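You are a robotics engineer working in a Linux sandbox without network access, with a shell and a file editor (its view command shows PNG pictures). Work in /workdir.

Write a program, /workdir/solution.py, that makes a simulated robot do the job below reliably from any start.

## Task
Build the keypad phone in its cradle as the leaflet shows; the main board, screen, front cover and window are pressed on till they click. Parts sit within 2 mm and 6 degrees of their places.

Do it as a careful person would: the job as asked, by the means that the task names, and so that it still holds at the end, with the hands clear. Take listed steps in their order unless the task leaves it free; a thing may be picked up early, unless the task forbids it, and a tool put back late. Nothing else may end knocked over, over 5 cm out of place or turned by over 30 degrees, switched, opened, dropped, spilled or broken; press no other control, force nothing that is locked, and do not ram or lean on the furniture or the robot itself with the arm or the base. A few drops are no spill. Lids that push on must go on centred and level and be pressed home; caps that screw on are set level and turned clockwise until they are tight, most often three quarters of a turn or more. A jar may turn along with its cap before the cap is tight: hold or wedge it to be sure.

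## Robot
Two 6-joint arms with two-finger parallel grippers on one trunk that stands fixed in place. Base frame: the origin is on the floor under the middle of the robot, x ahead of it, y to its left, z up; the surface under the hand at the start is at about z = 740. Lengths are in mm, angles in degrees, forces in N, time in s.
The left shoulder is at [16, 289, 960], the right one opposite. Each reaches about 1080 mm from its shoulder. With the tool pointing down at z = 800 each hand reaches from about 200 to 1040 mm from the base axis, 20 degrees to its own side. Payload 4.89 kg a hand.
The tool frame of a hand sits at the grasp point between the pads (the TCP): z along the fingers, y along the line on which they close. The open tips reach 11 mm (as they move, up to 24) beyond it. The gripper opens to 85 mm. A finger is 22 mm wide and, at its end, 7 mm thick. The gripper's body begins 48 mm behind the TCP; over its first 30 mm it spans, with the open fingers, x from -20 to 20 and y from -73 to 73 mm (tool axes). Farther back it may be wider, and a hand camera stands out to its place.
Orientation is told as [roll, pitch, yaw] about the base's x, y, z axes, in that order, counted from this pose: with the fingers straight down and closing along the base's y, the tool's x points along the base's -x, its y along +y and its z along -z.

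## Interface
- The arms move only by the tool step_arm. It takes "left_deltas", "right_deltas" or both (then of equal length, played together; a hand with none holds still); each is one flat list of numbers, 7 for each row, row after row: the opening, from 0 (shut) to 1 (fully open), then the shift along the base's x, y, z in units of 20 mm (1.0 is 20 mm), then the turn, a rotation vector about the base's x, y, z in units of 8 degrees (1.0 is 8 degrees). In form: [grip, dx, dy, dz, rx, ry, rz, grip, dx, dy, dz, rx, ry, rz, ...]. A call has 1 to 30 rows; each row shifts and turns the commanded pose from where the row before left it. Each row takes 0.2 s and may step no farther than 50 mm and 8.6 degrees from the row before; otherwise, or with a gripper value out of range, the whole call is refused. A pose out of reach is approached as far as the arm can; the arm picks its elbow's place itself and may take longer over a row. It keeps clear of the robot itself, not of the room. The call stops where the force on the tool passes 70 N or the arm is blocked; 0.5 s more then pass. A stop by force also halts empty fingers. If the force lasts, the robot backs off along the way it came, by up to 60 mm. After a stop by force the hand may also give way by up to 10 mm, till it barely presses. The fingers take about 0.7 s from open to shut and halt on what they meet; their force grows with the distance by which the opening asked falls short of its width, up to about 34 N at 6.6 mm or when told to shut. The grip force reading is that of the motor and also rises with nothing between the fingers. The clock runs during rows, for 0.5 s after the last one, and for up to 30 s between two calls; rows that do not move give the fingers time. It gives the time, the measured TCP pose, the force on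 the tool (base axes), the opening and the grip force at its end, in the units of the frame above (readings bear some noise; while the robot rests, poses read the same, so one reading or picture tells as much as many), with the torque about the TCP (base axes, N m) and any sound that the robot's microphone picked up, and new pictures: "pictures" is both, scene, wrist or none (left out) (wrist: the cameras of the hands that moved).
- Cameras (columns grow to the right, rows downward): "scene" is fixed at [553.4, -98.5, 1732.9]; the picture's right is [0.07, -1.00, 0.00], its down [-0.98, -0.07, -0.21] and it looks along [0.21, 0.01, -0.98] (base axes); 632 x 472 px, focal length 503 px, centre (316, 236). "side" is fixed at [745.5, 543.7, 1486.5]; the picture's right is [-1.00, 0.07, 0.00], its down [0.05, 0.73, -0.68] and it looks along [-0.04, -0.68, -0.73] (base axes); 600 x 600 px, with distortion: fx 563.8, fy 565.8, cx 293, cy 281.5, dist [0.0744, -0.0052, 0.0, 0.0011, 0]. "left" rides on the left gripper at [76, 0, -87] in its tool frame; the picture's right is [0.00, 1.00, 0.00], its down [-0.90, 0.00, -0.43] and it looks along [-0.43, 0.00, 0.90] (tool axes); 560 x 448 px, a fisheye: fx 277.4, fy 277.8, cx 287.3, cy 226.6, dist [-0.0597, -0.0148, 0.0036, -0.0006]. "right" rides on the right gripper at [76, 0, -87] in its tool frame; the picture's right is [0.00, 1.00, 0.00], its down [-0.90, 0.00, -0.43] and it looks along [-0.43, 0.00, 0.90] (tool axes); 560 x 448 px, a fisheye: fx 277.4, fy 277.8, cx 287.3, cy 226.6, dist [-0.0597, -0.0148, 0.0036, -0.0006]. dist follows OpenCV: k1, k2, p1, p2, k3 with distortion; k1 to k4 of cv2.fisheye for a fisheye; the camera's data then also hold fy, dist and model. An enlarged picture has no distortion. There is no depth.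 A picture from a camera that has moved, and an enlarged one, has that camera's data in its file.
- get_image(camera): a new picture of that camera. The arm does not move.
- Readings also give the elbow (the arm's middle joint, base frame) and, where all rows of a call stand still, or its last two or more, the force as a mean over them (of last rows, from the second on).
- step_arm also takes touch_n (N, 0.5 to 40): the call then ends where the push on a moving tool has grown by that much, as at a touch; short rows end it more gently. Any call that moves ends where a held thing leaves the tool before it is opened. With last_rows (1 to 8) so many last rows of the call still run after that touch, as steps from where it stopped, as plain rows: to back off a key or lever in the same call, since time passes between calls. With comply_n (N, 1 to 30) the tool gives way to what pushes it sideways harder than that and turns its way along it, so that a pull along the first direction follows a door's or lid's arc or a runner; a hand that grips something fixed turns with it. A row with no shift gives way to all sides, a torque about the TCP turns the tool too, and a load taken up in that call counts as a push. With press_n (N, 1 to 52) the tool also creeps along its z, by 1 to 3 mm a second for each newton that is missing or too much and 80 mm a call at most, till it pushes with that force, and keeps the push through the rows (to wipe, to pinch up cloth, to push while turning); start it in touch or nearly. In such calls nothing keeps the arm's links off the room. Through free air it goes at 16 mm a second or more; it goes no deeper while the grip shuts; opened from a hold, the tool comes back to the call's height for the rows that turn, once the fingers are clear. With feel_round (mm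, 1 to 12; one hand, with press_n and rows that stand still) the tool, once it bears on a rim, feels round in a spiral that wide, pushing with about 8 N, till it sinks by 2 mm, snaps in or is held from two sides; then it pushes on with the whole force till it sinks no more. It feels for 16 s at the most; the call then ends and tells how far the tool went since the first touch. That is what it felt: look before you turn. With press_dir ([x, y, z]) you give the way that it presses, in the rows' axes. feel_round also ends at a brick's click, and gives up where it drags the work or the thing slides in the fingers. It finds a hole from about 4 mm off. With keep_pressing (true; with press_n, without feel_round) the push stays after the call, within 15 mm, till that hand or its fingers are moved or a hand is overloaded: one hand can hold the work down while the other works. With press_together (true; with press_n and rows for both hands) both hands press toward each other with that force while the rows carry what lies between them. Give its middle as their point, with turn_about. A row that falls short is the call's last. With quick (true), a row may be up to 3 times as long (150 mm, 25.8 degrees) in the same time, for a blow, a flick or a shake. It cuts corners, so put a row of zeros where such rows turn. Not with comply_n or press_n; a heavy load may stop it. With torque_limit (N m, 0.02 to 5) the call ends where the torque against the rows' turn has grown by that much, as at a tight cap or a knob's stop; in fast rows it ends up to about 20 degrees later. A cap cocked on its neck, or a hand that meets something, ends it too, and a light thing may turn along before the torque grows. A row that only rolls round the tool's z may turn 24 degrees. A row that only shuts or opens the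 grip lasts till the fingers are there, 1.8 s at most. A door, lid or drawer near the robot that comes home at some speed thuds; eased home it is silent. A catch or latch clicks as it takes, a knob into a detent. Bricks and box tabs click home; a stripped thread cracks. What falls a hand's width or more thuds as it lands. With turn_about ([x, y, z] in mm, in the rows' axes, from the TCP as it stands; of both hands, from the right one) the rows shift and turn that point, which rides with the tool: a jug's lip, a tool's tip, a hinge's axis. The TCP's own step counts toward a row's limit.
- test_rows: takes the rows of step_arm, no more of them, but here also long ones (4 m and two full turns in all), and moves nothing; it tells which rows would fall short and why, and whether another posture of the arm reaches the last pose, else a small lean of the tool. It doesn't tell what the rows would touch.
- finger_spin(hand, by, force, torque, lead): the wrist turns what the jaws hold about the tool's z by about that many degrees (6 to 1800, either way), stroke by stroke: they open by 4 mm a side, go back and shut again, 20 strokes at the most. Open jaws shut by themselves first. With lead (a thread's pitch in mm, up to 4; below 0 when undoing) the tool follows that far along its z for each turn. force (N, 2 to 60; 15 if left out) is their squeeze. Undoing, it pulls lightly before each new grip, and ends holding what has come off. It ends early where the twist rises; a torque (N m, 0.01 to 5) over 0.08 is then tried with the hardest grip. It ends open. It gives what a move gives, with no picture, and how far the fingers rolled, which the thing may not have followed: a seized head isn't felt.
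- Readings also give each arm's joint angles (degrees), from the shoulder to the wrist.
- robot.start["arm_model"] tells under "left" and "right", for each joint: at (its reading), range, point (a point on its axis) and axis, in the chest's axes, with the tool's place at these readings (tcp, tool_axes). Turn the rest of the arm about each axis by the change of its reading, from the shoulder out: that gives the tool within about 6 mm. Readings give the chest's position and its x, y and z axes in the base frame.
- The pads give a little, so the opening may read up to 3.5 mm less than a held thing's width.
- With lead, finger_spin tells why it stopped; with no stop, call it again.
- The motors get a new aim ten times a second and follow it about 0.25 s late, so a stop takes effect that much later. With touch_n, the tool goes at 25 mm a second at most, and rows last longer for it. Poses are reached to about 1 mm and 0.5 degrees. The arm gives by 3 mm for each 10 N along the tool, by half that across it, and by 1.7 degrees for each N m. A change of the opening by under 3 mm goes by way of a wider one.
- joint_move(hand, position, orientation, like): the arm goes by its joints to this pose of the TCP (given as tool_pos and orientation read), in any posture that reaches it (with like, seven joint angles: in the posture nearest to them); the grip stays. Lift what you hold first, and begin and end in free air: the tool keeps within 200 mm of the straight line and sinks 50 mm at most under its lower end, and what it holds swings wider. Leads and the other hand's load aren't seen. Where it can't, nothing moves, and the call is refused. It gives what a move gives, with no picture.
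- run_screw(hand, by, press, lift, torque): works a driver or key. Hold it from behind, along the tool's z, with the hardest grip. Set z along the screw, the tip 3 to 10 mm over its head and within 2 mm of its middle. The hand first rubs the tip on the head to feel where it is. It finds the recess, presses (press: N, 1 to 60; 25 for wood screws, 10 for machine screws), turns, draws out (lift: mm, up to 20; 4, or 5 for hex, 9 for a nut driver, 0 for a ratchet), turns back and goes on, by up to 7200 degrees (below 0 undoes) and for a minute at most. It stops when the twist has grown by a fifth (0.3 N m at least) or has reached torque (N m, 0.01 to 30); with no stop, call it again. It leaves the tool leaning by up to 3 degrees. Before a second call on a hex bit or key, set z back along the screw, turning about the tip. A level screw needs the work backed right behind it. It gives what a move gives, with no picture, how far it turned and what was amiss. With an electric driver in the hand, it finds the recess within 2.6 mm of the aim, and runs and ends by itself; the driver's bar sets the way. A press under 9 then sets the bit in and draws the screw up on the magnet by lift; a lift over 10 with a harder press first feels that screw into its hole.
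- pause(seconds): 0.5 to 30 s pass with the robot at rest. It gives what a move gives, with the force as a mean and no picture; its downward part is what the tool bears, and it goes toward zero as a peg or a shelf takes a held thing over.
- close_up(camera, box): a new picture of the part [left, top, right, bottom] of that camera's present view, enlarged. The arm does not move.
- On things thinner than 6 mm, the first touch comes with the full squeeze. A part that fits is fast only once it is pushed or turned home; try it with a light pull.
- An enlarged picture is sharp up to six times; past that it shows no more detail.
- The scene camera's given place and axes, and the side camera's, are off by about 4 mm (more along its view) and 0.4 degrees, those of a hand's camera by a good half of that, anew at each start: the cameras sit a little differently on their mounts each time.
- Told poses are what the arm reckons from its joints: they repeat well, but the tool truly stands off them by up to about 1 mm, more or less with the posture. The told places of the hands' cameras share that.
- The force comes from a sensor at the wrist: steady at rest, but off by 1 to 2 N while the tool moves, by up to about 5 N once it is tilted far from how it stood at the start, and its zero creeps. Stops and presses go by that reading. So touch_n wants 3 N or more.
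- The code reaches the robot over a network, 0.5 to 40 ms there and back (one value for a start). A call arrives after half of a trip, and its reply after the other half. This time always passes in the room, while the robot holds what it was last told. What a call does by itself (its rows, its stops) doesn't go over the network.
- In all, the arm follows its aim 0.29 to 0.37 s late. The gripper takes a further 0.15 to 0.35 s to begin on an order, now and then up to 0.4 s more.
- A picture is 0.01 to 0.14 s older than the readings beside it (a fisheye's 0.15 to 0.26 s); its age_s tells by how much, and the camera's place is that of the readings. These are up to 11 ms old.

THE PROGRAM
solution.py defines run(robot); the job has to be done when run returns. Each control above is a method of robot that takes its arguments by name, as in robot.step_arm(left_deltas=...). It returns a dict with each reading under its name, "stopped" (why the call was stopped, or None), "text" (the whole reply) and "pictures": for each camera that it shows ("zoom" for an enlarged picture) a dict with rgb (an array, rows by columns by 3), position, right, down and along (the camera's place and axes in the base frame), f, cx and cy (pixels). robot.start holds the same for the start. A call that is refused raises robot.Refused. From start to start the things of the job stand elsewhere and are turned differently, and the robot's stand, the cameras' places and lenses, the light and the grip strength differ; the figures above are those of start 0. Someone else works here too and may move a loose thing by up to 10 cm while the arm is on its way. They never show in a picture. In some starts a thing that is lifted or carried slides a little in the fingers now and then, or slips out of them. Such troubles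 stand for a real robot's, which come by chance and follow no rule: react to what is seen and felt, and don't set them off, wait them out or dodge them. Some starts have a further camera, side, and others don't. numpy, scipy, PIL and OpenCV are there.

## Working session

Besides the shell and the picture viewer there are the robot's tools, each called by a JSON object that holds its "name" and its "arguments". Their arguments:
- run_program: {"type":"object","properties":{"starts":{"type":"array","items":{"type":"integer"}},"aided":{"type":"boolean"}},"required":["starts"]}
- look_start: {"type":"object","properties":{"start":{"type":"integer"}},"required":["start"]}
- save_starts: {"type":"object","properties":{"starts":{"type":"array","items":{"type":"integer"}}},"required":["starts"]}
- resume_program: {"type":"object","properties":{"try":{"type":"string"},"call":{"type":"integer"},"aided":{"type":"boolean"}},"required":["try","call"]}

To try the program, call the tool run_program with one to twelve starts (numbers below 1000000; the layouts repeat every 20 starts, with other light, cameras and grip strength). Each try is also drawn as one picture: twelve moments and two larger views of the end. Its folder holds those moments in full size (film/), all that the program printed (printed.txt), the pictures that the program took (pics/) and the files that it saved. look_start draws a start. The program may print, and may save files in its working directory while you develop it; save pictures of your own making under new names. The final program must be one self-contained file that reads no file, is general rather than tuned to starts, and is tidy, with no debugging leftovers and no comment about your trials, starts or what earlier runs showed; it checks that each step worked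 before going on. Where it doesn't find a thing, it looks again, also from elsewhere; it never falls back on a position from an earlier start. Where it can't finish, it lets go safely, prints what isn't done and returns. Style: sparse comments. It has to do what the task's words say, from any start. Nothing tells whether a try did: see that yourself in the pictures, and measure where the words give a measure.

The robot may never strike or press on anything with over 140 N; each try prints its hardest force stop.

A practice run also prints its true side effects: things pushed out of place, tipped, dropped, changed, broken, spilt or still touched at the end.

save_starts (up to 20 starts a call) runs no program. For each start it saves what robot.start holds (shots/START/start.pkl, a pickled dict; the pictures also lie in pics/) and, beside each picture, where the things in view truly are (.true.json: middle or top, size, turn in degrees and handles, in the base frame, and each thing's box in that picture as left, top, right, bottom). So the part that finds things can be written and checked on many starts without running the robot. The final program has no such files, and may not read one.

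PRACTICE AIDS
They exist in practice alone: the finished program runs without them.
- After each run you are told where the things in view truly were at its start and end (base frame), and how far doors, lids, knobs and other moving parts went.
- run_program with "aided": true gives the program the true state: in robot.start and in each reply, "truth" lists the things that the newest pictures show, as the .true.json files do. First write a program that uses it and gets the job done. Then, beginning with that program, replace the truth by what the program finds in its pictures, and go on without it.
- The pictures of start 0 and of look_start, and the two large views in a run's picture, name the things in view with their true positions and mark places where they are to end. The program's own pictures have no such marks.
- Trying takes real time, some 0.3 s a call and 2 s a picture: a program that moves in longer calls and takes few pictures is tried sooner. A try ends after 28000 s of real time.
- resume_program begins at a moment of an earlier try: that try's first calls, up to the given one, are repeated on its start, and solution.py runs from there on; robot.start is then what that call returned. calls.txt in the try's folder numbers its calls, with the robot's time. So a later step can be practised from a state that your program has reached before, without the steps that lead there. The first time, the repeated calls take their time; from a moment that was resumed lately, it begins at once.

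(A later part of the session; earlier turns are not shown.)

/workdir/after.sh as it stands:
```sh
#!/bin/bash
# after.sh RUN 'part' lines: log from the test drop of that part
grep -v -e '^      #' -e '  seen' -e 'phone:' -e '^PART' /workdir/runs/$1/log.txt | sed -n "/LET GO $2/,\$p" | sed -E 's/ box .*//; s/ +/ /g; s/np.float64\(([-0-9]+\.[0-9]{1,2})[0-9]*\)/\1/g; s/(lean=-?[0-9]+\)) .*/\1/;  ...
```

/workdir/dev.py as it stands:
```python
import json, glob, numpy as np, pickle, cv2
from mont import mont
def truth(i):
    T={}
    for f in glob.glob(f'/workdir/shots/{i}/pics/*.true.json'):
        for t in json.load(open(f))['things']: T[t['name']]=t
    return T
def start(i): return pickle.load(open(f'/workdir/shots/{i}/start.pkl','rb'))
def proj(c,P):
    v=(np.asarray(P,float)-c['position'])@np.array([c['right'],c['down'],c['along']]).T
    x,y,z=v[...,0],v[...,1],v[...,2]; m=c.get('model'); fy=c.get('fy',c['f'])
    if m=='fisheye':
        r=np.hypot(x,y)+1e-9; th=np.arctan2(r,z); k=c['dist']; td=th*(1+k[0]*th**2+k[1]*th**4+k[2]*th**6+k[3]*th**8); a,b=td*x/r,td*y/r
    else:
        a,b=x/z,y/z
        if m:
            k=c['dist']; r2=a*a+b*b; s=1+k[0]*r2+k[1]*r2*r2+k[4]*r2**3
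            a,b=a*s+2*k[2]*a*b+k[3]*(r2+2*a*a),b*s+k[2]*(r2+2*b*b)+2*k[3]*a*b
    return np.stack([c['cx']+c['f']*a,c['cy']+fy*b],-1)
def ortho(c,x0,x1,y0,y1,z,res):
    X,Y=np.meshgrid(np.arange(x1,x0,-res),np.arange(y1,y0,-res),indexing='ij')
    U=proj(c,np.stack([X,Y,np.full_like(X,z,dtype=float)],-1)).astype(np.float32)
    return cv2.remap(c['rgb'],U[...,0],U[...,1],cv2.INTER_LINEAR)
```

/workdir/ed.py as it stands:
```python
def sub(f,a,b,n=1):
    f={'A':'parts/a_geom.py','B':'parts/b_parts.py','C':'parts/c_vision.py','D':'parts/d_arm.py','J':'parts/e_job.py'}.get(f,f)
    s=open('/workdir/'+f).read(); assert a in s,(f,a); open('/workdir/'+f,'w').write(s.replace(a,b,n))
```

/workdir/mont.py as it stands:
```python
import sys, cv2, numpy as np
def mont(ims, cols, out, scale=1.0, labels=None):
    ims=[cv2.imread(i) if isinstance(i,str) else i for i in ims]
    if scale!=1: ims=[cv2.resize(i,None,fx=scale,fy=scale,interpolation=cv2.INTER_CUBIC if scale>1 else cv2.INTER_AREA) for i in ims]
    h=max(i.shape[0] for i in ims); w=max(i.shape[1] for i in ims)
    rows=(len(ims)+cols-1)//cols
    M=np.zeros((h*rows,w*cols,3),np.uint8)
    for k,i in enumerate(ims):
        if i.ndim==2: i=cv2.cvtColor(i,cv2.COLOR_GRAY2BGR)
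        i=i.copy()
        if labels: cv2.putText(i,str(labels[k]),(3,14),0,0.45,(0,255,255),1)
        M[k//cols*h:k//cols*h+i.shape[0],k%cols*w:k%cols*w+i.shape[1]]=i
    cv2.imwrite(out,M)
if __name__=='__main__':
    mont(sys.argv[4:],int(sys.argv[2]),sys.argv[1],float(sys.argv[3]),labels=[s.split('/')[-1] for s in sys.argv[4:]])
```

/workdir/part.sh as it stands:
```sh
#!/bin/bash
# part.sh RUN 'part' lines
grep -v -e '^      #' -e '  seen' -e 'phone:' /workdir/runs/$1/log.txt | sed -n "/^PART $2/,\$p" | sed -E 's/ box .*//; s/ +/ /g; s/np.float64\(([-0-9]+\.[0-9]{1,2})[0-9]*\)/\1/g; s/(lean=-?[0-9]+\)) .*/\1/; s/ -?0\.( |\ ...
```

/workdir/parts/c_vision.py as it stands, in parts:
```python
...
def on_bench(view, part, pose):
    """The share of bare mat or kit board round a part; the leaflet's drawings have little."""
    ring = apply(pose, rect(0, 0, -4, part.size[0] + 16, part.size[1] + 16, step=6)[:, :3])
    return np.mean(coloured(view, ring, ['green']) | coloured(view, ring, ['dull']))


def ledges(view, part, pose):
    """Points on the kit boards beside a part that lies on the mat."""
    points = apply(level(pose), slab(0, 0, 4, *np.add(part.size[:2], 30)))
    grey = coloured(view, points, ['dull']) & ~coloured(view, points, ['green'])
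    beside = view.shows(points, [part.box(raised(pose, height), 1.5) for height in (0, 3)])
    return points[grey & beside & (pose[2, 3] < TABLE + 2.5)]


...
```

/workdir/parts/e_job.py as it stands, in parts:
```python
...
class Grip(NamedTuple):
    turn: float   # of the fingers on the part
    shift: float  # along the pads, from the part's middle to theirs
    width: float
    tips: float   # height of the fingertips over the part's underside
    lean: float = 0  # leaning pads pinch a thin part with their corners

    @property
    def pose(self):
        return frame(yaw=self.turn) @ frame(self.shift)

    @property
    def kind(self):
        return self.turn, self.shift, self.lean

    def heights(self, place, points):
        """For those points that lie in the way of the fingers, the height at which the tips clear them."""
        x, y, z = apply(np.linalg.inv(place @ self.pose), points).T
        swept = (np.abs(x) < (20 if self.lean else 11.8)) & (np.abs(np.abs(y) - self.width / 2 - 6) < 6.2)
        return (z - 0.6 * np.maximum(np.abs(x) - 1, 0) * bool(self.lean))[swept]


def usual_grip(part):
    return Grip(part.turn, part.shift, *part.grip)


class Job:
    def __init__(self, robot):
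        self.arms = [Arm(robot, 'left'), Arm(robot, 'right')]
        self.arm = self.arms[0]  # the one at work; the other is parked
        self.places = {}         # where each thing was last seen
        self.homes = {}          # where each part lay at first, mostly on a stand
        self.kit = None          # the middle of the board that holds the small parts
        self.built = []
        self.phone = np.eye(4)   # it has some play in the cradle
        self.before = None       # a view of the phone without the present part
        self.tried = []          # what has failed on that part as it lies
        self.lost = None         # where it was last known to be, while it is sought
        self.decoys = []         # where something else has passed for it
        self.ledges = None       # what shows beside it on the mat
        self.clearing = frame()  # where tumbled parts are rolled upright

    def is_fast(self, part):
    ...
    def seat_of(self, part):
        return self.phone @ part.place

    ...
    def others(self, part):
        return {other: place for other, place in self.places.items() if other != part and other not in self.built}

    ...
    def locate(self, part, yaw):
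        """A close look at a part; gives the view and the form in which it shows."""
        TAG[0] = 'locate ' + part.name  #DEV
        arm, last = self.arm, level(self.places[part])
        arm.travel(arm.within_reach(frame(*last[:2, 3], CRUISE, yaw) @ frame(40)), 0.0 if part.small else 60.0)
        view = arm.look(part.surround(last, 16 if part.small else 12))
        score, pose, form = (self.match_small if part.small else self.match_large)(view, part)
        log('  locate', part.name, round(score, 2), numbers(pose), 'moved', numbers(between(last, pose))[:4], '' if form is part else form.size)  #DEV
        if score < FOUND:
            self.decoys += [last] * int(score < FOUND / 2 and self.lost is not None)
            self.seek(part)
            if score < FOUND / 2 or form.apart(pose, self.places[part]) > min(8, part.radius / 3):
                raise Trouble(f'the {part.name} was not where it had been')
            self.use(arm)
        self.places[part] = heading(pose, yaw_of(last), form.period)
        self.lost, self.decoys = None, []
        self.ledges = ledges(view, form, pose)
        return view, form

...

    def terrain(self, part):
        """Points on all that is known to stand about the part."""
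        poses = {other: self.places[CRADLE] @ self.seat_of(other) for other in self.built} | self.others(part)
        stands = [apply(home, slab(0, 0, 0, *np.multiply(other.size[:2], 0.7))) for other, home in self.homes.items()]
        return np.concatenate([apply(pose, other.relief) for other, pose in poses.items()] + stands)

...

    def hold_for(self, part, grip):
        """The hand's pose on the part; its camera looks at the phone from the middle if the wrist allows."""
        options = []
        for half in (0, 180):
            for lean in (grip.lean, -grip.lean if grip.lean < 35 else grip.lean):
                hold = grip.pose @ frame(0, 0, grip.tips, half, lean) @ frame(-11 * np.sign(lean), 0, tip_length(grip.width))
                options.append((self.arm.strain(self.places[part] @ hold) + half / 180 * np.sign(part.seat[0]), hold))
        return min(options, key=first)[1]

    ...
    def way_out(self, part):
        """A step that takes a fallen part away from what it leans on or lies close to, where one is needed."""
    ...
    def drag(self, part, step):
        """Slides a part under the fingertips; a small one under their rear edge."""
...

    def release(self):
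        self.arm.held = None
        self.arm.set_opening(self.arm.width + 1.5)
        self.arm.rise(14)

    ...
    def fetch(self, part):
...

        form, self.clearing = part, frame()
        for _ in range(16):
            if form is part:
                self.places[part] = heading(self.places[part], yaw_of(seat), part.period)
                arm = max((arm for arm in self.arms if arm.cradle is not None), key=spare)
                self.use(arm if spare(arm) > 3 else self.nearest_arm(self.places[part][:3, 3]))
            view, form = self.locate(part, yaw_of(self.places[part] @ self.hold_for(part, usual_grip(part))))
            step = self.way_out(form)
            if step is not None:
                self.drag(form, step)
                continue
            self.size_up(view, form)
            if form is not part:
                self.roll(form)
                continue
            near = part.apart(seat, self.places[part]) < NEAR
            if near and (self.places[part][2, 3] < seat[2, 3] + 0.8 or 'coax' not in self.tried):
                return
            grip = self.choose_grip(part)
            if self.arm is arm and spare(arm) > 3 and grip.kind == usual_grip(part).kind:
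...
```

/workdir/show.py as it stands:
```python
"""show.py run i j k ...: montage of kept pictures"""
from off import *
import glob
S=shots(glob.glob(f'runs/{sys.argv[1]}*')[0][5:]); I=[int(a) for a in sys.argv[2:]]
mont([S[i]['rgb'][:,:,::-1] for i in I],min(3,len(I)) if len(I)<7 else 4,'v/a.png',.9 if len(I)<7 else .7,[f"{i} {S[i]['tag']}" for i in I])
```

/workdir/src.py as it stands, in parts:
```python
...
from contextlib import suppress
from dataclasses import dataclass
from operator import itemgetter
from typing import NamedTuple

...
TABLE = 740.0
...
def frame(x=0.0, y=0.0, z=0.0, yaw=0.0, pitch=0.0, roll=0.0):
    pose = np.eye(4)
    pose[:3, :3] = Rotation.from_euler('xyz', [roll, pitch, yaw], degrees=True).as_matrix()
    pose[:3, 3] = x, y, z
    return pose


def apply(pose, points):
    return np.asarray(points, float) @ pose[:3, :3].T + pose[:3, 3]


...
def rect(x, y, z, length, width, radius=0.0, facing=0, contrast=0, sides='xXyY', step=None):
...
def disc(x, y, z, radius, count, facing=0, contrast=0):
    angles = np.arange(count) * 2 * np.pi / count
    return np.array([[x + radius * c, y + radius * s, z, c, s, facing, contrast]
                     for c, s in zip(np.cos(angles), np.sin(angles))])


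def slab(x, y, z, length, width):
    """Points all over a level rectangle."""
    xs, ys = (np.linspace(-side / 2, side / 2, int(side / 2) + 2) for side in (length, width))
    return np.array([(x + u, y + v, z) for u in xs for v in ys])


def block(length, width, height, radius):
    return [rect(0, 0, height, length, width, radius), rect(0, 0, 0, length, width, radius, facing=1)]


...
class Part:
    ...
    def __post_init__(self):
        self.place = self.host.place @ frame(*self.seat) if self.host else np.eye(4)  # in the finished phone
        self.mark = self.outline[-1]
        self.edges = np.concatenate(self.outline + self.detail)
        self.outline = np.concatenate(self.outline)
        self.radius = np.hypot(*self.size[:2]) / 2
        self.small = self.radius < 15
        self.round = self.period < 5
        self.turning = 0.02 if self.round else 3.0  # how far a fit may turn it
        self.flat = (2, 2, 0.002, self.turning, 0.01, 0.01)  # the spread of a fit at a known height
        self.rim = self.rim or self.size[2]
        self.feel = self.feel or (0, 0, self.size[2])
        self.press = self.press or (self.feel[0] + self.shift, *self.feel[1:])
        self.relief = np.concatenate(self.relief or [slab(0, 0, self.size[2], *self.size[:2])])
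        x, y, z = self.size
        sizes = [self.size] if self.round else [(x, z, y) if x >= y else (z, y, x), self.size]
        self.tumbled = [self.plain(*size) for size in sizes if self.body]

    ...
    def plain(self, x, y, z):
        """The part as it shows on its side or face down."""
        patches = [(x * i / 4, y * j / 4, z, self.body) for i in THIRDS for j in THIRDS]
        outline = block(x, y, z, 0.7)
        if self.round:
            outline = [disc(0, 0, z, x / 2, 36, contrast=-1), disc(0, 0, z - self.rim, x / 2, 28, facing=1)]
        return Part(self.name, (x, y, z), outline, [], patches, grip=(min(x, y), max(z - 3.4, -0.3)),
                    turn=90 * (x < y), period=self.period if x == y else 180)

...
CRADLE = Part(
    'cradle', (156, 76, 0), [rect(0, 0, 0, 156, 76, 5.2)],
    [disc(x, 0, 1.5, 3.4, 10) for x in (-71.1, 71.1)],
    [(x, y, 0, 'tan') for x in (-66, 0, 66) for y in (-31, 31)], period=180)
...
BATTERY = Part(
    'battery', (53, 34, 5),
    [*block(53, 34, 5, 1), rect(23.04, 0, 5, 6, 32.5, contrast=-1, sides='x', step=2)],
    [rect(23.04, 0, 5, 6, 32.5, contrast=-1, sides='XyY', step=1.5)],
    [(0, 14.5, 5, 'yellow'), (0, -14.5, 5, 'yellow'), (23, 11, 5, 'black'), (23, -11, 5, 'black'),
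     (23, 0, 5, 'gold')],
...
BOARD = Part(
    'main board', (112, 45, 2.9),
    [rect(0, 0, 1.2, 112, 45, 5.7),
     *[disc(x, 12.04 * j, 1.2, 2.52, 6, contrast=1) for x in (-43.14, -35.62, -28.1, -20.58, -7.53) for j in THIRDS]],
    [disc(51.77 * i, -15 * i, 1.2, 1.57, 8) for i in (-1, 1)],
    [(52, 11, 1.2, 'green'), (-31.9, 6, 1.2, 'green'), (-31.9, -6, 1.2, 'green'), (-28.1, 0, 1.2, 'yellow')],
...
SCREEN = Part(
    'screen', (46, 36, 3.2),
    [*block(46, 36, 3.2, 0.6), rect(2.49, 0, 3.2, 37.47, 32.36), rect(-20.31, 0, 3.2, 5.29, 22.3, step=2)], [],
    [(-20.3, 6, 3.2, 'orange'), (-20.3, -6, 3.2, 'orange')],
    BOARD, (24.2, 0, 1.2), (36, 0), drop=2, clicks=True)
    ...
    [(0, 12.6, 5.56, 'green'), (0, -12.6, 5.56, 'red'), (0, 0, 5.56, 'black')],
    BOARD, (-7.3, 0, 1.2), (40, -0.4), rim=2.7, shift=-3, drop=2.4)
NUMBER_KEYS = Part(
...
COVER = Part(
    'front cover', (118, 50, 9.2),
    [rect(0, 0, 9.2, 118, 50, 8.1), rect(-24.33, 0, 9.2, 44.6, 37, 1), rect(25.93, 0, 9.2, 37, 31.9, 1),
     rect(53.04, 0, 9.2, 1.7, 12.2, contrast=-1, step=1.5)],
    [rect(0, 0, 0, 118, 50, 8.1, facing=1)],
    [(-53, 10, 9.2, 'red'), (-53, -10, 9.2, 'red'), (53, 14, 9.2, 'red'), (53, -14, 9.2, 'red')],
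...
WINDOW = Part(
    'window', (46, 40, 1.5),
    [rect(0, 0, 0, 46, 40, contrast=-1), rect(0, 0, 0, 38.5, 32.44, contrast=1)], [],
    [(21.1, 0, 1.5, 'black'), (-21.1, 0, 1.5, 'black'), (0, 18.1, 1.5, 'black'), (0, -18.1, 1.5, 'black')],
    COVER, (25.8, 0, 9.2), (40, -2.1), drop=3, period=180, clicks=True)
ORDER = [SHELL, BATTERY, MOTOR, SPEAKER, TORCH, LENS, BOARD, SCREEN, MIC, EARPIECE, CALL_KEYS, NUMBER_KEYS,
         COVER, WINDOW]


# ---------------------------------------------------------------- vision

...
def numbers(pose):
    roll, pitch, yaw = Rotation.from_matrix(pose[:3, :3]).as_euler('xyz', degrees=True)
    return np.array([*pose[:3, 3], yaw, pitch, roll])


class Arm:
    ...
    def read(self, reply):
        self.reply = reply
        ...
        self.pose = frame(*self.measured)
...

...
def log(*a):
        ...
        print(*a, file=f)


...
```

View /workdir/v/a.png

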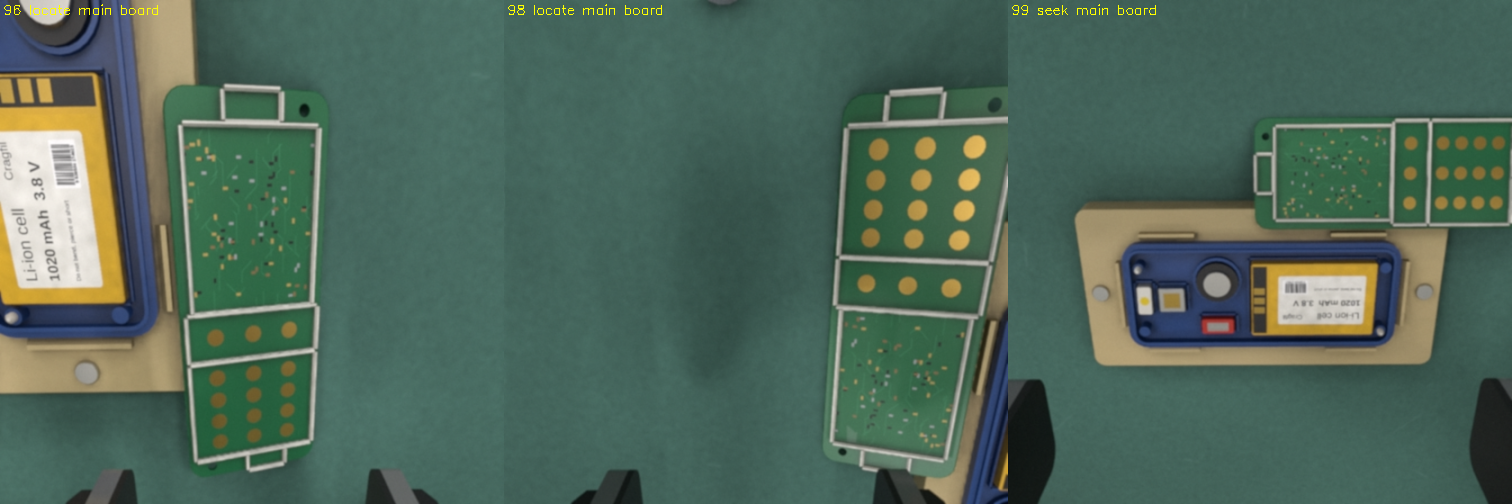

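```bash
cd /workdir && for r in 5 10 12 2; do echo == $r; grep -h -A8 -e '  crowding' runs/043_start$r/log.txt | grep -e crowding -e press_n -e '  locate' | awk '/crowding/{c=$0;n=0} /press_n/{p=$0;n=1} /locate/{if(n){print c; print p; print $0; n=0}}' | sed -E 's/ +/ /g; s/err \[[^]]*\]//; s/o=.*//' | cut -c1-130 | head -24; done
```

```text
== 5
 crowding 49 0 [10. 17.32 0. ]
 #238 r t=504.9 n=21 at [692.4 55. 776.4 59.8 -0.1 0. ]  F [ 0.2 -0.5 0. ] 
 locate loudspeaker 0.31 [680.65 40.54 740.89 -1. 0. 0. ] moved [ 7.37 -7.42 -13.96 89.5 ] (18.1, 18.1, 4.7)
== 10
 crowding 23 3 [ 14.14 -14.14 0. ]
 #172 l t=341.8 n=21 at [716.2 255.7 768.9 -45.1 0. -0.1]  F [-0.6 1. 2.4] 
 locate vibration motor 0.04 [705.26 254.71 744.6 4.3 0. 0. ] moved [ 7.08 -5.2 -0.14 96.93] 
 crowding 21 0 [ 10. -17.32 0. ]
 #183 l t=370.4 n=21 at [712.9 253. 769. -60. 0. -0.1]  F [-2. 1.2 3.4] 
 locate vibration motor 0.04 [697.53 253.65 744.61 4.08 0. 0. ] moved [ 8.3 -8.65 -0.1 111.88] 
 crowding 22 0 [ 5.18 -19.32 0. ]
 #194 l t=400.0 n=21 at [707.2 249.4 768.9 -75.1 0.3 0.1]  F [-0.2 1.7 2. ] 
 locate vibration motor 0.04 [712.18 254.67 744.62 4.42 0. 0. ] moved [ -1.99 7.16 -0.11 128.01] 
 crowding 26 0 [ 5.18 -19.32 0. ]
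 #207 l t=432.0 n=21 at [708.7 249.7 768.9 -74.8 0.2 0.2]  F [-1. 1.5 3.3] 
 locate vibration motor 0.04 [712.62 254.61 744.61 4.52 -0. 0. ] moved [ -1.95 6.21 -0.05 138.05] 
 crowding 9 0 [-19.32 -5.18 0. ]
 #282 l t=583.6 n=21 at [677.2 219.5 770. 14.7 0. 0.1]  F [0.4 0.8 4.6] 
 locate loudspeaker 0.88 [686.75 221.75 740.71 -0.5 -0. -0. ] moved [-0.34 1.75 -0.05 90. ] 
 crowding 9 0 [-11.65 43.47 0. ]
 #586 l t=1182.2 n=21 at [661.7 175.5 783.8 -75.2 -0.1 0.2]  F [-0.7 -0.7 1.9] 
 locate main board 0.77 [665.28 181.81 755.09 -92.24 -12.18 6.65] moved [11.8 4.46 -5.33 -3.47] 
 crowding 23 0 [10. 17.32 0. ]
 #706 l t=1408.8 n=21 at [701.5 227.1 769.8 59.9 -0.1 0.1]  F [-1.2 -2. 2.7] 
 locate microphone 0.84 [696.97 219.28 740.62 -53.94 -0. -0. ] moved [ 0.17 -0.62 0.03 0.71] (3, 12, 5.08)
== 12
 crowding 103 0 [-10. 17.32 0. ]
 #160 l t=328.6 n=21 at [748.1 169.7 768.5 -60.2 -0.4 0.1]  F [ 1.1 -1.5 2.8] 
 locate vibration motor 0.98 [752.38 161.93 740.07 -88.89 -0. -0. ] moved [ 1.23 -0.01 0.01 0.02] 
 crowding 158 21 [ -5.18 -19.32 0. ]
 #237 l t=469.3 n=21 at [740.1 146.5 763.4 74.8 -0.2 0. ]  F [0.6 2.3 2.7] 
 locate loudspeaker 0.0 [742.08 154.69 740.02 0. 0. 0. ] moved [ 0. 0. -0.03 90. ] 
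 crowding 152 8 [-10. -17.32 0. ]
 #266 l t=525.0 n=21 at [733.8 149.3 763.5 59.9 -0.3 0.3]  F [0.9 3.6 4.8] 
 locate loudspeaker 0.0 [737.16 156.22 740.02 0. 0. 0. ] moved [-0. -0. -0.01 89.5 ] 
 crowding 153 24 [ -5.18 -19.32 0. ]
 #287 l t=570.8 n=21 at [739.6 146. 763.4 75. 0. -0.1]  F [1.1 3. 4.3] 
 locate loudspeaker 0.0 [741.42 153.7 740.02 0. 0. 0. ] moved [ 0. 0. -0.03 90. ] 
 crowding 152 12 [-10. -17.32 0. ]
 #308 l t=616.5 n=21 at [732.8 148.5 763.5 59.7 0. -0.2]  F [2. 2.1 2.6] 
 locate loudspeaker 0.0 [736.72 155.22 740.02 0. 0. 0. ] moved [ 0. 0. -0.01 89.5 ] 
 crowding 1277 0 [-45. 0. 0.]
 #513 l t=1020.0 n=21 at [696.2 87.6 763.4 0.1 -0.2 0. ]  F [3.7 0.4 3.8] 
 locate main board 0.1 [697.72 120.19 740.64 -89.92 0. 0. ] moved [-14.69 2.73 -6.34 0.67] 
 crowding 1264 0 [-45. 0. 0.]
 #555 l t=1117.9 n=21 at [694.7 87.5 763.6 0.2 -0.2 0.2]  F [ 2.5 -0.5 2.8] 
 locate main board 0.1 [695.13 111.05 753.47 -89.76 0. -0. ] moved [-5.59 0.4 6.59 0.62] 
 crowding 1261 0 [-43.47 11.65 0. ]
 #574 l t=1170.5 n=21 at [696.7 98.6 763.4 -15.1 -0.2 -0.1]  F [ 2.8 -2.4 3.7] 
 locate main board 0.11 [695.17 117.7 752.01 -87.46 0. -0. ] moved [-0.71 -1.05 5.33 2.78] 
== 2
 crowding 143 26 [19.32 5.18 0. ]
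 #183 l t=383.4 n=21 at [647. 188.3 774.7 15.2 -0.1 0.1]  F [-1. -0.6 1.5] 
 locate vibration motor 0.83 [627.97 185.7 751.66 78.54 0. -0. ] moved [ 4.07 -9.78 10.94 -171.9 ] (14, 4.76, 7)
 crowding 137 38 [20. 0. 0.]
 #206 l t=444.6 n=21 at [655.7 183.2 767.2 0. -0.1 -0.1]  F [-0.6 -0.1 2. ] 
 locate vibration motor 0.8 [634.67 185.67 751.61 82.36 0. -0. ] moved [ 0.29 -12.41 10.98 -176.17] (14, 7, 4.76)
 crowding 161 58 [20. 0. 0.]
 #229 l t=504.7 n=21 at [661.3 183.2 767.3 0.2 0.1 0.2]  F [-1.3 -0.3 1.5] 
 locate vibration motor 0.8 [642.12 184.94 751.67 86.23 0. 0. ] moved [ -0.81 -10.93 10.97 -176.85] (14, 4.76, 7)
 crowding 243 59 [14.14 14.14 0. ]
 #386 l t=909.1 n=21 at [654.7 237.3 774.6 45.2 0. 0.1]  F [ 0.3 -0.2 0.6] 
 locate loudspeaker 0.96 [636.58 220.74 751.35 -1. -0. 0. ] moved [ 10.69 -12.55 10.74 88. ] 
 crowding 276 144 [20. 0. 0.]
 #409 l t=958.6 n=21 at [664.8 199.2 767.1 -0.3 0.1 -0.1]  F [-2.5 -0.7 3.7] 
 locate loudspeaker 0.0 [656.5 199.15 740.62 0. 0. 0. ] moved [ 0. -0. -0.18 89.5 ] 
 crowding 223 61 [17.32 10. 0. ]
 #425 l t=1000.3 n=21 at [690.3 223.1 767. 30.1 0.3 -0.1]  F [-1.3 -1.9 3.7] 
 locate loudspeaker 0.0 [682.57 219.07 740.62 0. 0. 0. ] moved [ 0. 0. -0.19 89.5 ] 
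 crowding 132 34 [19.32 5.18 0. ]
 #574 l t=1324.0 n=21 at [636.9 150.5 773.6 15.3 -0.3 0. ]  F [-0.1 -0.1 0.7] 
 locate camera 0.8 [618.34 144.76 740.56 -82.05 0. -0. ] moved [ 7.02 -8.06 -0.14 28.83] (11, 5, 11)
 crowding 121 29 [14.14 14.14 0. ]
 #580 l t=1344.7 n=21 at [638.1 164.6 773.5 44.9 0. 0. ]  F [-0.7 0.4 1.1] 
 locate camera 0.67 [627.91 149.69 751.67 13.03 -0. -0. ] moved [ 8.49 -5.8 11.1 95.08] (11, 11, 5)
```

```bash
cd /workdir && ./after.sh 043_start5 'loudspeaker' 14; echo; ./after.sh 043_start5 'call keypad' 16; echo;  ./after.sh 043_start5 'torch' 12; echo; ./after.sh 043_start2 'earpiece' 16
```

```text
 LET GO loudspeaker 68 mm before the seat of 301
TROUBLE test drop <58>
 changes [([678.2, 29.9, 754.4])] <59>.. <67>
 seek loudspeaker 0.7 [679.9 31.1 751.5 -90.3 -12.0 0.7] 11 <68>
 locate loudspeaker 0.6 [678.1 30.5 754.8 -0.5 0 -0. ] 
 crowding 49 0 [10. 17.3 0 ] <69>
 locate loudspeaker 0.3 [680.6 40.5 740.8 -1. 0 0. ] (18.1, 18.1, 4.7) <70>
 changes [([677.0, 38.8, 754.4])] <71>.. <79>
 seek loudspeaker 0.3 [852.1 105.2 745.7 -91. 0 -0. ] 11 <80>.. <87>
TROUBLE the loudspeaker was not where it had been <88>
 locate loudspeaker 0.2 [717.6 412.9 744.9 -0.5 0 -0. ] (18.1, 18.1, 4.7) <89>
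 changes [([677.3, 38.8, 754.4])] <90>.. <98>
 seek loudspeaker 0.3 [851.9 105.3 746.2 -91. 0 -0. ] 11 <99>.. <106>
 crowding 0 0 [20. 0 0.]

 LET GO call keypad 70 mm before the seat of 305
TROUBLE test drop <367>
 changes [([690.0, -40.0, 761.4])] <368>.. <376>
 seek call keypad 0.4 [ 867.9 -168.1 744.0 -87.4 0 -0. ] 11 <377>
 locate call keypad 0.0 [ 867.9 -168.1 744.0 -87.4 0 0. ]  <378>
 changes [([690.0, -40.0, 761.4])] <379>.. <387>
 seek call keypad 0.2 [688.2 -31.9 764.3 -89.6 0 -0. ] 11 <388>.. <410>
TROUBLE the call keypad was not where it had been
TROUBLE the left arm fell short
TROUBLE the left arm fell short
TROUBLE the left arm fell short
TROUBLE the left arm fell short
TROUBLE the left arm fell short
TROUBLE the left arm fell short
TROUBLE the left arm fell short
TROUBLE the left arm fell short

 LET GO torch lamp 20 mm before the seat of 333
TROUBLE test drop <273>
 changes [([682.3, -58.3, 754.4])]
 seek torch lamp 0.9 [683.0 -59.8 751.6 180. 0 -0. ] 2 <274>
 locate torch lamp 0.9 [681.5 -59.9 754.3 0.1 0 -0. ] 
 felt -0.1 pose [ 681.5 -60. 754.2 -179.8 0 0. ] 1.0
 grip Grip(turn=90, shift=0, width=6.1, tips=4.0, lean=32) <275> <276>
 open fingers 0.9 [ 13.5 0.0 -27.4 -90.1 0.2 31.9 ] 
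TROUBLE the fingers missed the torch lamp <277>
 locate torch lamp 0.9 [678.3 -59.7 754.4 1.8 0 -0. ] 
 felt -0.3 pose [ 678.3 -59.8 754.0 -178.1 0 0. ] 1.0
 grip Grip(turn=0, shift=0, width=13, tips=4.5, lean=32) <278> <279>
```

```bash
cd /workdir && python3 show.py 043_start5 68 69 274 367 368 && cp v/a.png v/b.png && python3 show.py 043_start2 69 && cp v/a.png v/c.png; grep -n 'LET GO' runs/043_start2/log.txt | head -12; ./part.sh 043_start2 'earpiece' 14
```

```text
94:  LET GO back shell 0 mm before the seat of 98
197:  LET GO battery 85 mm before the seat of 185
384:  LET GO vibration motor 27 mm before the seat of 122
568:  LET GO loudspeaker 253 mm before the seat of 278
686:  LET GO torch lamp 47 mm before the seat of 330
951:  LET GO camera 14 mm before the seat of 109
1037:  LET GO main board 16 mm before the seat of 288
1105:  LET GO screen 33 mm before the seat of 156
1188:  LET GO microphone 11 mm before the seat of 166
1616:  LET GO call keypad 65 mm before the seat of 254
1724:  LET GO number keypad 90 mm before the seat of 199
1979:  LET GO front cover 188 mm before the seat of 257
PART earpiece <211> <212>
 locate earpiece 0.66 [574.4 197.28 740.62 70.77 0 0. ] moved [ 2.29 2.59 -10.81 -179.88] 
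 crowding 145 48 [ 5.18 19.32 0 ] <213>
 locate earpiece 0.8 [575.82 207.23 740.62 79.22 0 -0. ] moved [ 10.08 -0.46 -0.01 -171.55] (2.75, 14.1, 5.67)
 crowding 154 40 [19.32 5.18 0 ] <214>
 locate earpiece 0.0 [595.14 212.41 740.62 0 0. 0 ] moved [ 0 0. 0 100.78]  <215>
 seek earpiece 0.77 [664.03 158.28 745.89 -18.94 0 0. ] 2
TROUBLE the earpiece was not where it had been
PART earpiece <216> <217>
 locate earpiece 0.28 [665.72 156.78 751.6 -19.37 0 0. ] moved [ 2.08 -0.87 5.72 -0.44]  <218> <219> <220> <221> <222> <223> <224> <225> <226>
 seek earpiece 0.73 [ 535.6 260.3 746.64 -109.03 0 0. ] 10
TROUBLE the earpiece was not where it had been
PART earpiece <227> <228>
 locate earpiece 0.45 [541.99 247.47 740.61 -17.89 0 -0. ] moved [10.04 10.22 -6.03 91.14] (2.75, 14.1, 5.67) <229> <230> <231> <232> <233> <234> <235> <236> <237>
```

View /workdir/v/b.png

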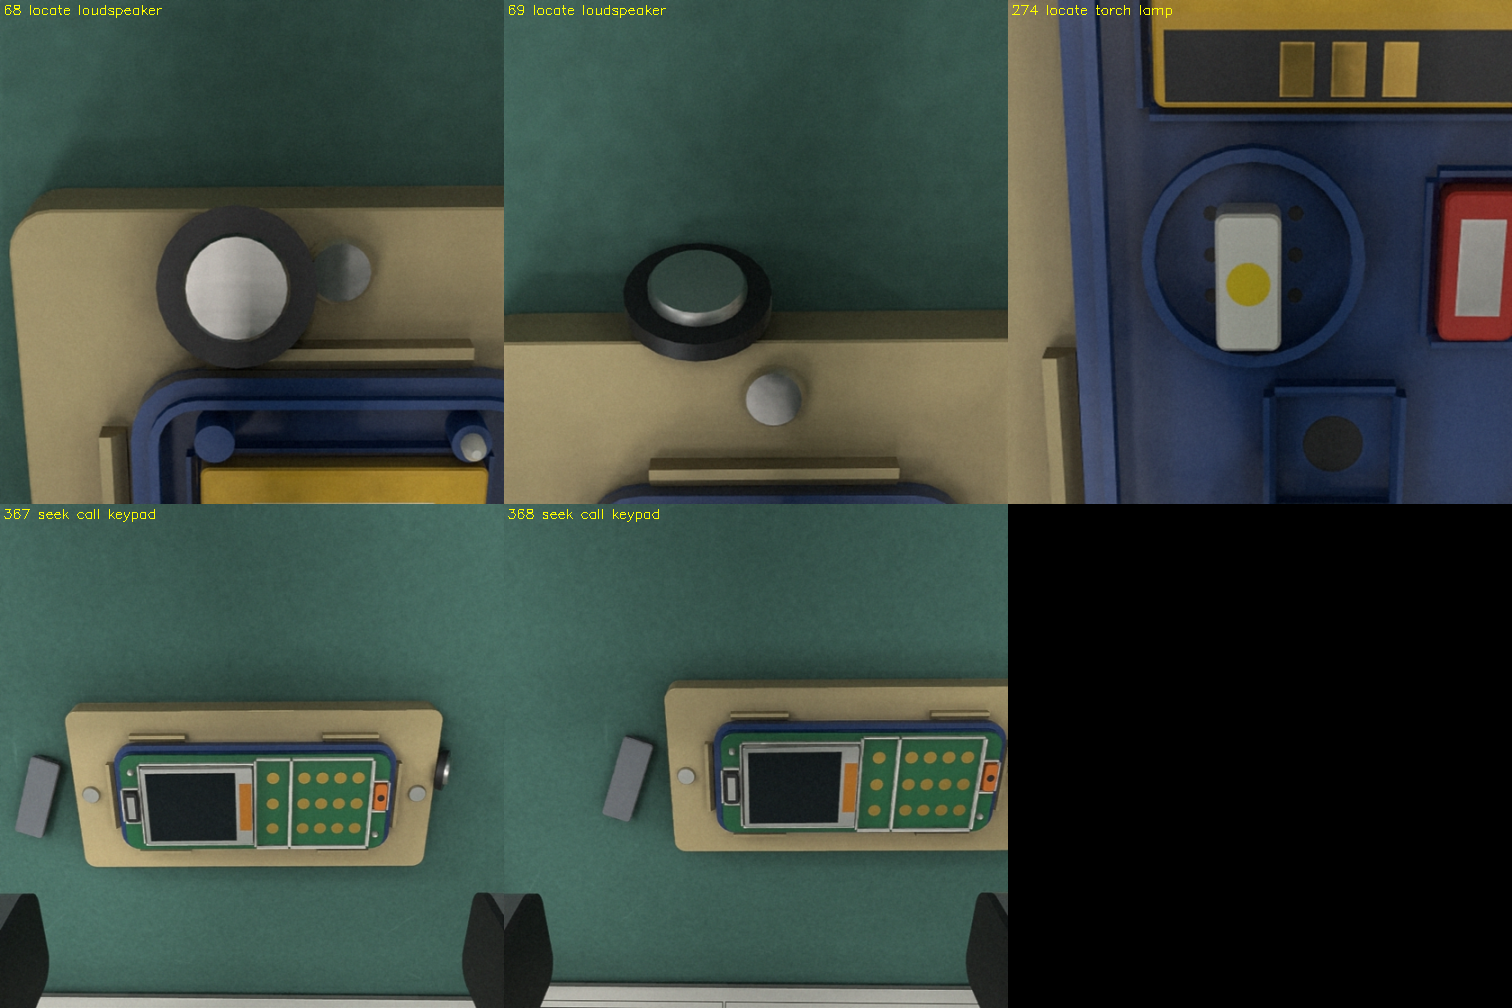

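View /workdir/v/c.png

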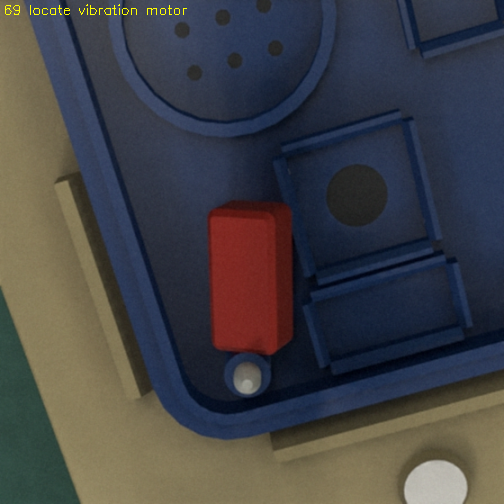

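```bash
cd /workdir && grep -m1 -B7 'arm fell short' runs/043_start5/log.txt | cut -c1-200; echo; for r in runs/0{3[0-9],41}_start*; do [ -f $r/log.txt ] && ! grep -q 'LET GO' $r/log.txt && grep -h -e 'was not where' $r/log.txt | sed "s|^|$r |"; done | sort | uniq -c | head -30; python3 - <<'E'
import sys; sys.path.insert(0,'/workdir')
import dev
seen={}
for i in range(20):
    T=dev.truth(i); c=T['back shell']['centre']
    print(i,[(k[:10],[int(v) for v in t['centre'][:2]]) for k,t in T.items() if k in('back shell','front cover','slim battery','main board','call keypad','small screen')])
E
```

```text
  seen call keypad [0.53 0.4  0.21 0.15] [1012.7   490.98  746.71  -15.22]
TROUBLE the call keypad was not where it had been
      #1203 r t=2324.0 n=5 at [ 850.4 -440.  1046.8    0.    -0.1   -0.1] err [ 0.1 -0.2 -0.4  0.   0.   0. ] F [ 0.2 -0.1 -0.3] o=85.0 w=85.2 g=0.1   
PART call keypad
      #1204 r t=2327.5 n=14 at [ 430.1 -470.   979.9    0.     0.1    0. ] err [ 0.   0.3 -0.1  0.   0.1  0. ] F [ 0.2 -0.3 -0.2] o=85.0 w=85.2 g=0.1   
      #1205 l t=2332.4 n=17 at [959.5 478.2 807.5 -13.7   0.8   0.4] err [-5.   3.1  1.5  1.5  0.8  0.4] F [-23.    5.6   8.4] o=60.0 w=62.8 g=2.5   
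      #1206 l t=2333.7 n=3 at [959.6 478.3 807.5 -13.7   0.8   0.4] err [-4.9  3.2  1.5  1.5  0.8  0.4] F [-23.1   5.9   7.9] o=60.0 w=62.8 g=2.0   
TROUBLE the left arm fell short

      1 runs/034_start31 TROUBLE the back shell was not where it had been
      1 runs/038_start37 TROUBLE the earpiece was not where it had been
      9 runs/038_start41 TROUBLE the battery was not where it had been
0 [('back shell', [677, -52]), ('slim batte', [809, 106]), ('call keypa', [833, -314]), ('main board', [651, 178]), ('small scre', [847, -246]), ('front cove', [645, -251])]
1 [('back shell', [634, -55]), ('slim batte', [799, 78]), ('call keypa', [912, -375]), ('main board', [628, 101]), ('small scre', [919, -306]), ('front cove', [730, -315])]
2 [('back shell', [542, -49]), ('slim batte', [677, 163]), ('call keypa', [694, -281]), ('main board', [514, 220]), ('small scre', [692, -211]), ('front cove', [506, -259])]
3 [('back shell', [584, 42]), ('slim batte', [723, 245]), ('call keypa', [719, -273]), ('main board', [552, 266]), ('small scre', [738, -206]), ('front cove', [579, -189])]
4 [('back shell', [551, 46]), ('slim batte', [711, 273]), ('call keypa', [705, -303]), ('main board', [548, 215]), ('small scre', [739, -242]), ('front cove', [588, -191])]
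5 [('back shell', [528, -116]), ('slim batte', [732, 214]), ('call keypa', [754, -330]), ('main board', [561, 189]), ('small scre', [756, -260]), ('front cove', [598, -284])]
6 [('back shell', [499, -11]), ('slim batte', [634, 217]), ('call keypa', [689, -204]), ('main board', [461, 213]), ('small scre', [682, -134]), ('front cove', [509, -196])]
7 [('back shell', [618, -103]), ('slim batte', [739, 119]), ('call keypa', [791, -391]), ('main board', [567, 95]), ('small scre', [813, -325]), ('front cove', [655, -302])]
8 [('back shell', [591, 2]), ('slim batte', [771, 147]), ('call keypa', [742, -254]), ('main board', [598, 152]), ('small scre', [737, -184]), ('front cove', [583, -236])]
9 [('back shell', [650, 3]), ('slim batte', [744, 271]), ('call keypa', [803, -248]), ('main board', [579, 221]), ('small scre', [805, -178]), ('front cove', [647, -202])]
10 [('back shell', [561, 116]), ('slim batte', [789, 326]), ('call keypa', [758, -115]), ('main board', [616, 312]), ('small scre', [763, -45]), ('front cove', [575, -60])]
11 [('back shell', [777, 119]), ('slim batte', [702, 326]), ('call keypa', [737, -208]), ('main board', [536, 277]), ('small scre', [744, -139]), ('front cove', [552, -161])]
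12 [('back shell', [885, 53]), ('slim batte', [780, 253]), ('call keypa', [922, -175]), ('main board', [607, 245]), ('small scre', [914, -105]), ('front cove', [761, -151])]
13 [('back shell', [615, 10]), ('slim batte', [810, 277]), ('call keypa', [766, -183]), ('main board', [637, 263]), ('small scre', [745, -116]), ('front cove', [590, -217])]
14 [('back shell', [620, 37]), ('slim batte', [783, 351]), ('call keypa', [817, -212]), ('main board', [633, 266]), ('small scre', [825, -142]), ('front cove', [662, -172])]
15 [('back shell', [572, 61]), ('slim batte', [777, 229]), ('call keypa', [718, -176]), ('main board', [611, 280]), ('small scre', [720, -106]), ('front cove', [562, -128])]
16 [('back shell', [610, 3]), ('slim batte', [849, 303]), ('call keypa', [786, -192]), ('main board', [676, 290]), ('small scre', [777, -122]), ('front cove', [593, -188])]
17 [('back shell', [915, 119]), ('slim batte', [760, 339]), ('call keypa', [774, -190]), ('main board', [592, 301]), ('small scre', [798, -124]), ('front cove', [609, -109])]
18 [('back shell', [661, 88]), ('slim batte', [848, 269]), ('call keypa', [825, -283]), ('main board', [676, 249]), ('small scre', [839, -214]), ('front cove', [643, -204])]
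19 [('back shell', [725, 157]), ('slim batte', [860, 304]), ('call keypa', [833, -150]), ('main board', [688, 324]), ('small scre', [865, -87]), ('front cove', [713, -40])]
```

```bash
cd /workdir && ./part.sh 038_start41 'battery' 8; ./part.sh 034_start31 'back shell' 4; for r in runs/0{3[0-9],41}_start*; do [ -f $r/log.txt ] && ! grep -q 'LET GO' $r/log.txt && grep -h '  seen' $r/log.txt; done | sed -E 's/ +/ /g; s/\[ /[/g' | python3 -c "
import sys,re,collections,numpy as np
d=collections.defaultdict(list)
for l in sys.stdin:
    m=re.match(r' seen (.*?) \[(.*?)\]',l); d[m[1]].append([float(v) for v in m[2].split()])
for k,v in d.items(): v=np.array(v); print(k,len(v),np.round(np.sort(v[:,0])[:4],2),np.round(np.median(v[:,0]),2))
"
```

```text
PART battery <32>
 locate battery 0.11 [800.51 71.57 749.28 -97.37 0 0. ] moved [ 7.17 1.32 0.74 -0.17]  <33>
 seek battery 0.74 [795.33 75.91 746.37 -98.03 -1.65 13.26] <34>
 seek battery 0.74 [795.33 75.91 746.37 -98.03 -1.65 13.26] <35>
 seek battery 0.74 [795.33 75.91 746.37 -98.03 -1.65 13.26] <36>
 seek battery 0.74 [795.33 75.91 746.37 -98.03 -1.65 13.26] <37>
 seek battery 0.74 [795.33 75.91 746.37 -98.03 -1.65 13.26] <38>
 seek battery 0.74 [795.33 75.91 746.37 -98.03 -1.65 13.26] <39>
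PART back shell <20>
 locate back shell 0.93 [776.69 119. 739.41 -89.2 0 0. ] moved [-1.68 0.81 -0.68 -0.02] 
TROUBLE the back shell was not under the fingers
PART back shell <21>
torch lamp 1 [0.65] 0.65
cradle 20 [0.99 0.99 0.99 0.99] 1.0
back shell 20 [0.69 0.72 0.73 0.75] 0.78
battery 20 [0.86 0.86 0.87 0.88] 0.93
main board 20 [0.61 0.82 0.86 0.88] 0.92
screen 20 [0.76 0.82 0.89 0.91] 0.96
call keypad 20 [0.74 0.75 0.76 0.77] 0.8
number keypad 20 [0.47 0.49 0.51 0.54] 0.63
front cover 20 [0.96 0.96 0.96 0.96] 0.97
window 20 [0.56 0.67 0.68 0.74] 0.77
```

```bash
cd /workdir && cp -r parts parts_043 && python3 - <<'E'
from ed import sub
import re
# ---- parts
sub('B',"""        sizes = [self.size] if self.round else [(x, z, y) if x >= y else (z, y, x), self.size]
""","""        sizes = [self.size] if self.rim < z else [(x, z, y) if x >= y else (z, y, x), self.size]
""")
sub('B',"""        outline = block(x, y, z, 0.7)
        if self.round:
            outline = [disc(0, 0, z, x / 2, 36, contrast=-1), disc(0, 0, z - self.rim, x / 2, 28, facing=1)]
""","""        foot = self.size[2] - self.rim
        outline = [rect(0, 0, z, x, y, 0.7), rect(0, 0, foot, x, y, 0.7, facing=1)]
        if self.round:
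            outline = [disc(0, 0, z, x / 2, 36, contrast=-1), disc(0, 0, foot, x / 2, 28, facing=1)]
""")
sub('B',"""    BOARD, (-7.3, 0, 1.2), (40, -0.4), rim=2.7, shift=-3, drop=2.4)""","""    BOARD, (-7.3, 0, 1.2), (40, -0.4), rim=2.7, shift=-3, drop=2.4, body='dull')""")
sub('B',"""         COVER, WINDOW]
""","""         COVER, WINDOW]
TRAYS = {BATTERY: (0, -88, 140, 250), SCREEN: (28, -85, 150, 250)}  # middle and size, seen from a part on each
TRAY_TOP, STAND_TOP = 3.7, 11  # over the mat; the cradle is as high as the stands
""")
# ---- vision
s=open('parts/c_vision.py').read()
s=re.sub(r'def ledges\(.*?\n\n\n','',s,flags=re.S); open('parts/c_vision.py','w').write(s)
sub('C',"bare mat or kit board","bare mat or tray")
# ---- job
s=open('parts/e_job.py').read()
s=re.sub(r'    def way_out\(.*?    def release','    def release',s,flags=re.S)
open('parts/e_job.py','w').write(s)
sub('J',"""            step = self.way_out(form)
            if step is not None:
                self.drag(form, step)
                continue
""","")
sub('J',"""        self.ledges = None       # what shows beside it on the mat
""","")
sub('J',"""        self.ledges = ledges(view, form, pose)
""","")
sub('J',"""    lean: float = 0  # leaning pads pinch a thin part with their corners

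    @property
    def pose(self):
        return frame(yaw=self.turn) @ frame(self.shift)

    @property
    def kind(self):
        return self.turn, self.shift, self.lean
""","""    room: float = 9  # the fingers come down this much wider than the part
    lean: float = 0  # leaning pads pinch a thin part with their corners
    roll: float = 0  # keeps the fingers upright on a part that lies aslant

    @property
    def pose(self):
        lower_edge = frame(z=-self.width / 2 * abs(np.tan(np.radians(self.roll))))
        return frame(yaw=self.turn) @ frame(self.shift, roll=self.roll) @ lower_edge

    @property
    def kind(self):
        return self._replace(tips=0)
""")
sub('J',"""        swept = (np.abs(x) < (20 if self.lean else 11.8)) & (np.abs(np.abs(y) - self.width / 2 - 6) < 6.2)
""","""        aside = np.abs(y) - self.width / 2
        swept = (np.abs(x) < (20 if self.lean else 11.8)) & (aside > -0.2) & (aside < self.room / 2 + 7.7)
""")
sub('J',"""    return Grip(part.turn, part.shift, *part.grip)
""","""    return Grip(part.turn, part.shift, *part.grip)


def other_grips(part, place):
    \"\"\"Grips for a part that has fallen; a small one turns square as the fingers shut on it askew.\"\"\"
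    for turn in (0, 30, 60, 90, 120, 150) if part.round else (0, 90):
        length, width = part.size[1::-1] if turn == 90 else part.size[:2]
        if width > 70:
            continue
        reach = length / 2 + 7 if length < 16 else max(7.5, length / 2 - 9)
        slant = numbers(place @ frame(yaw=turn))[5]
        for shift, roll in product(reach * np.array([0, -0.5, 0.5, -1, 1]), {0, -round(slant) * (abs(slant) > 6)}):
            grip = Grip(turn, shift, width * np.cos(np.radians(roll)), part.grip[1] - 2.5, room=5, roll=roll)
            yield grip
            if abs(shift) < length / 2 - 2:
                yield grip._replace(lean=32)
            if part.small and not part.round:
                yield from (grip._replace(turn=turn + skew, room=4 + length / 3) for skew in (-20, 20))
""")
sub('A',"from dataclasses import dataclass\n","from dataclasses import dataclass\nfrom itertools import product\n")
s=open('parts/e_job.py').read()
a=s.index('    def terrain(self, part):'); b=s.index('    def hold_for(')
s=s[:a]+'''    def trays(self):
        """The pose and size of the two trays on which the parts came."""
        return [(frame(z=TRAY_TOP - STAND_TOP) @ self.homes[part] @ frame(x, y), size)
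                for part, (x, y, *size) in TRAYS.items()]

    def terrain(self, part):
        """Points on all that is known to stand about the part."""
        cradle, middle = self.places[CRADLE], self.places[part][:2, 3]
        poses = {other: cradle @ self.seat_of(other) for other in self.built} | self.others(part)
        flats = self.trays() + [(home, np.multiply(other.size[:2], 0.7)) for other, home in self.homes.items()]
        flats.append((frame(*middle, cradle[2, 3] - STAND_TOP - 1.5), (140, 140)))
        points = np.concatenate([apply(pose, other.relief) for other, pose in poses.items()]
                                + [apply(pose, slab(0, 0, 0, *size)) for pose, size in flats])
        return points[np.linalg.norm(points[:, :2] - middle, axis=1) < part.radius + 30]

    def choose_grip(self, part):
        """The usual grip, unless something is in the way of the fingers or it has failed."""
        place, usual, terrain = self.places[part], usual_grip(part), self.terrain(part)
        floor = -0.6 if place[2, 3] < TABLE + 7 else -9.0
        options = []
        for grip in (usual, *other_grips(part, place)):
            tips = max(grip.tips, floor, grip.heights(place, terrain).max(initial=-9) + 0.2)
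            cost = max(0, tips - usual.tips) / 3 + 2 * max(0, tips - part.rim + (1.5 if grip.lean else 2.9))
            cost += 0.7 * (grip is not usual) + 0.6 * abs(grip.shift) / part.radius + 0.02 * grip.lean
            cost += 0.5 * (grip.turn % 30 != 0) + 1.5 * self.tried.count(grip.kind)
            cost += 0.3 * sum(kind[0] == grip.turn and kind[5] == grip.lean for kind in self.grips_tried())
            options.append((cost, grip._replace(tips=tips)))
        grip = min(options, key=first)[1]
        log('  grip', np.array(grip), 'costs', np.sort([o[0] for o in options])[:4], 'usual', round(options[0][0], 2))  #DEV
        self.tried.append(grip.kind)
        return grip

'''+s[b:]
open('parts/e_job.py','w').write(s)
E
grep -n "tried" parts/e_job.py
```

```text
65:        self.tried = []          # what has failed on that part as it lies
328:        if part.tumbled and not marked(view, part, pose) and 'look' not in self.tried:
329:            self.tried.append('look')
364:            cost += 0.5 * (grip.turn % 30 != 0) + 1.5 * self.tried.count(grip.kind)
365:            cost += 0.3 * sum(kind[0] == grip.turn and kind[5] == grip.lean for kind in self.grips_tried())
369:        self.tried.append(grip.kind)
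405:        self.tried = []
445:        if self.tried or np.linalg.norm(off[:3, 3]) > 30 or abs(wrap(yaw_of(off) + turn, 180)) > 15:
451:        self.tried.append('roll')
527:        self.tried.append('coax')
562:            if near and (self.places[part][2, 3] < seat[2, 3] + 0.8 or 'coax' not in self.tried):
618:            self.tried = []
```

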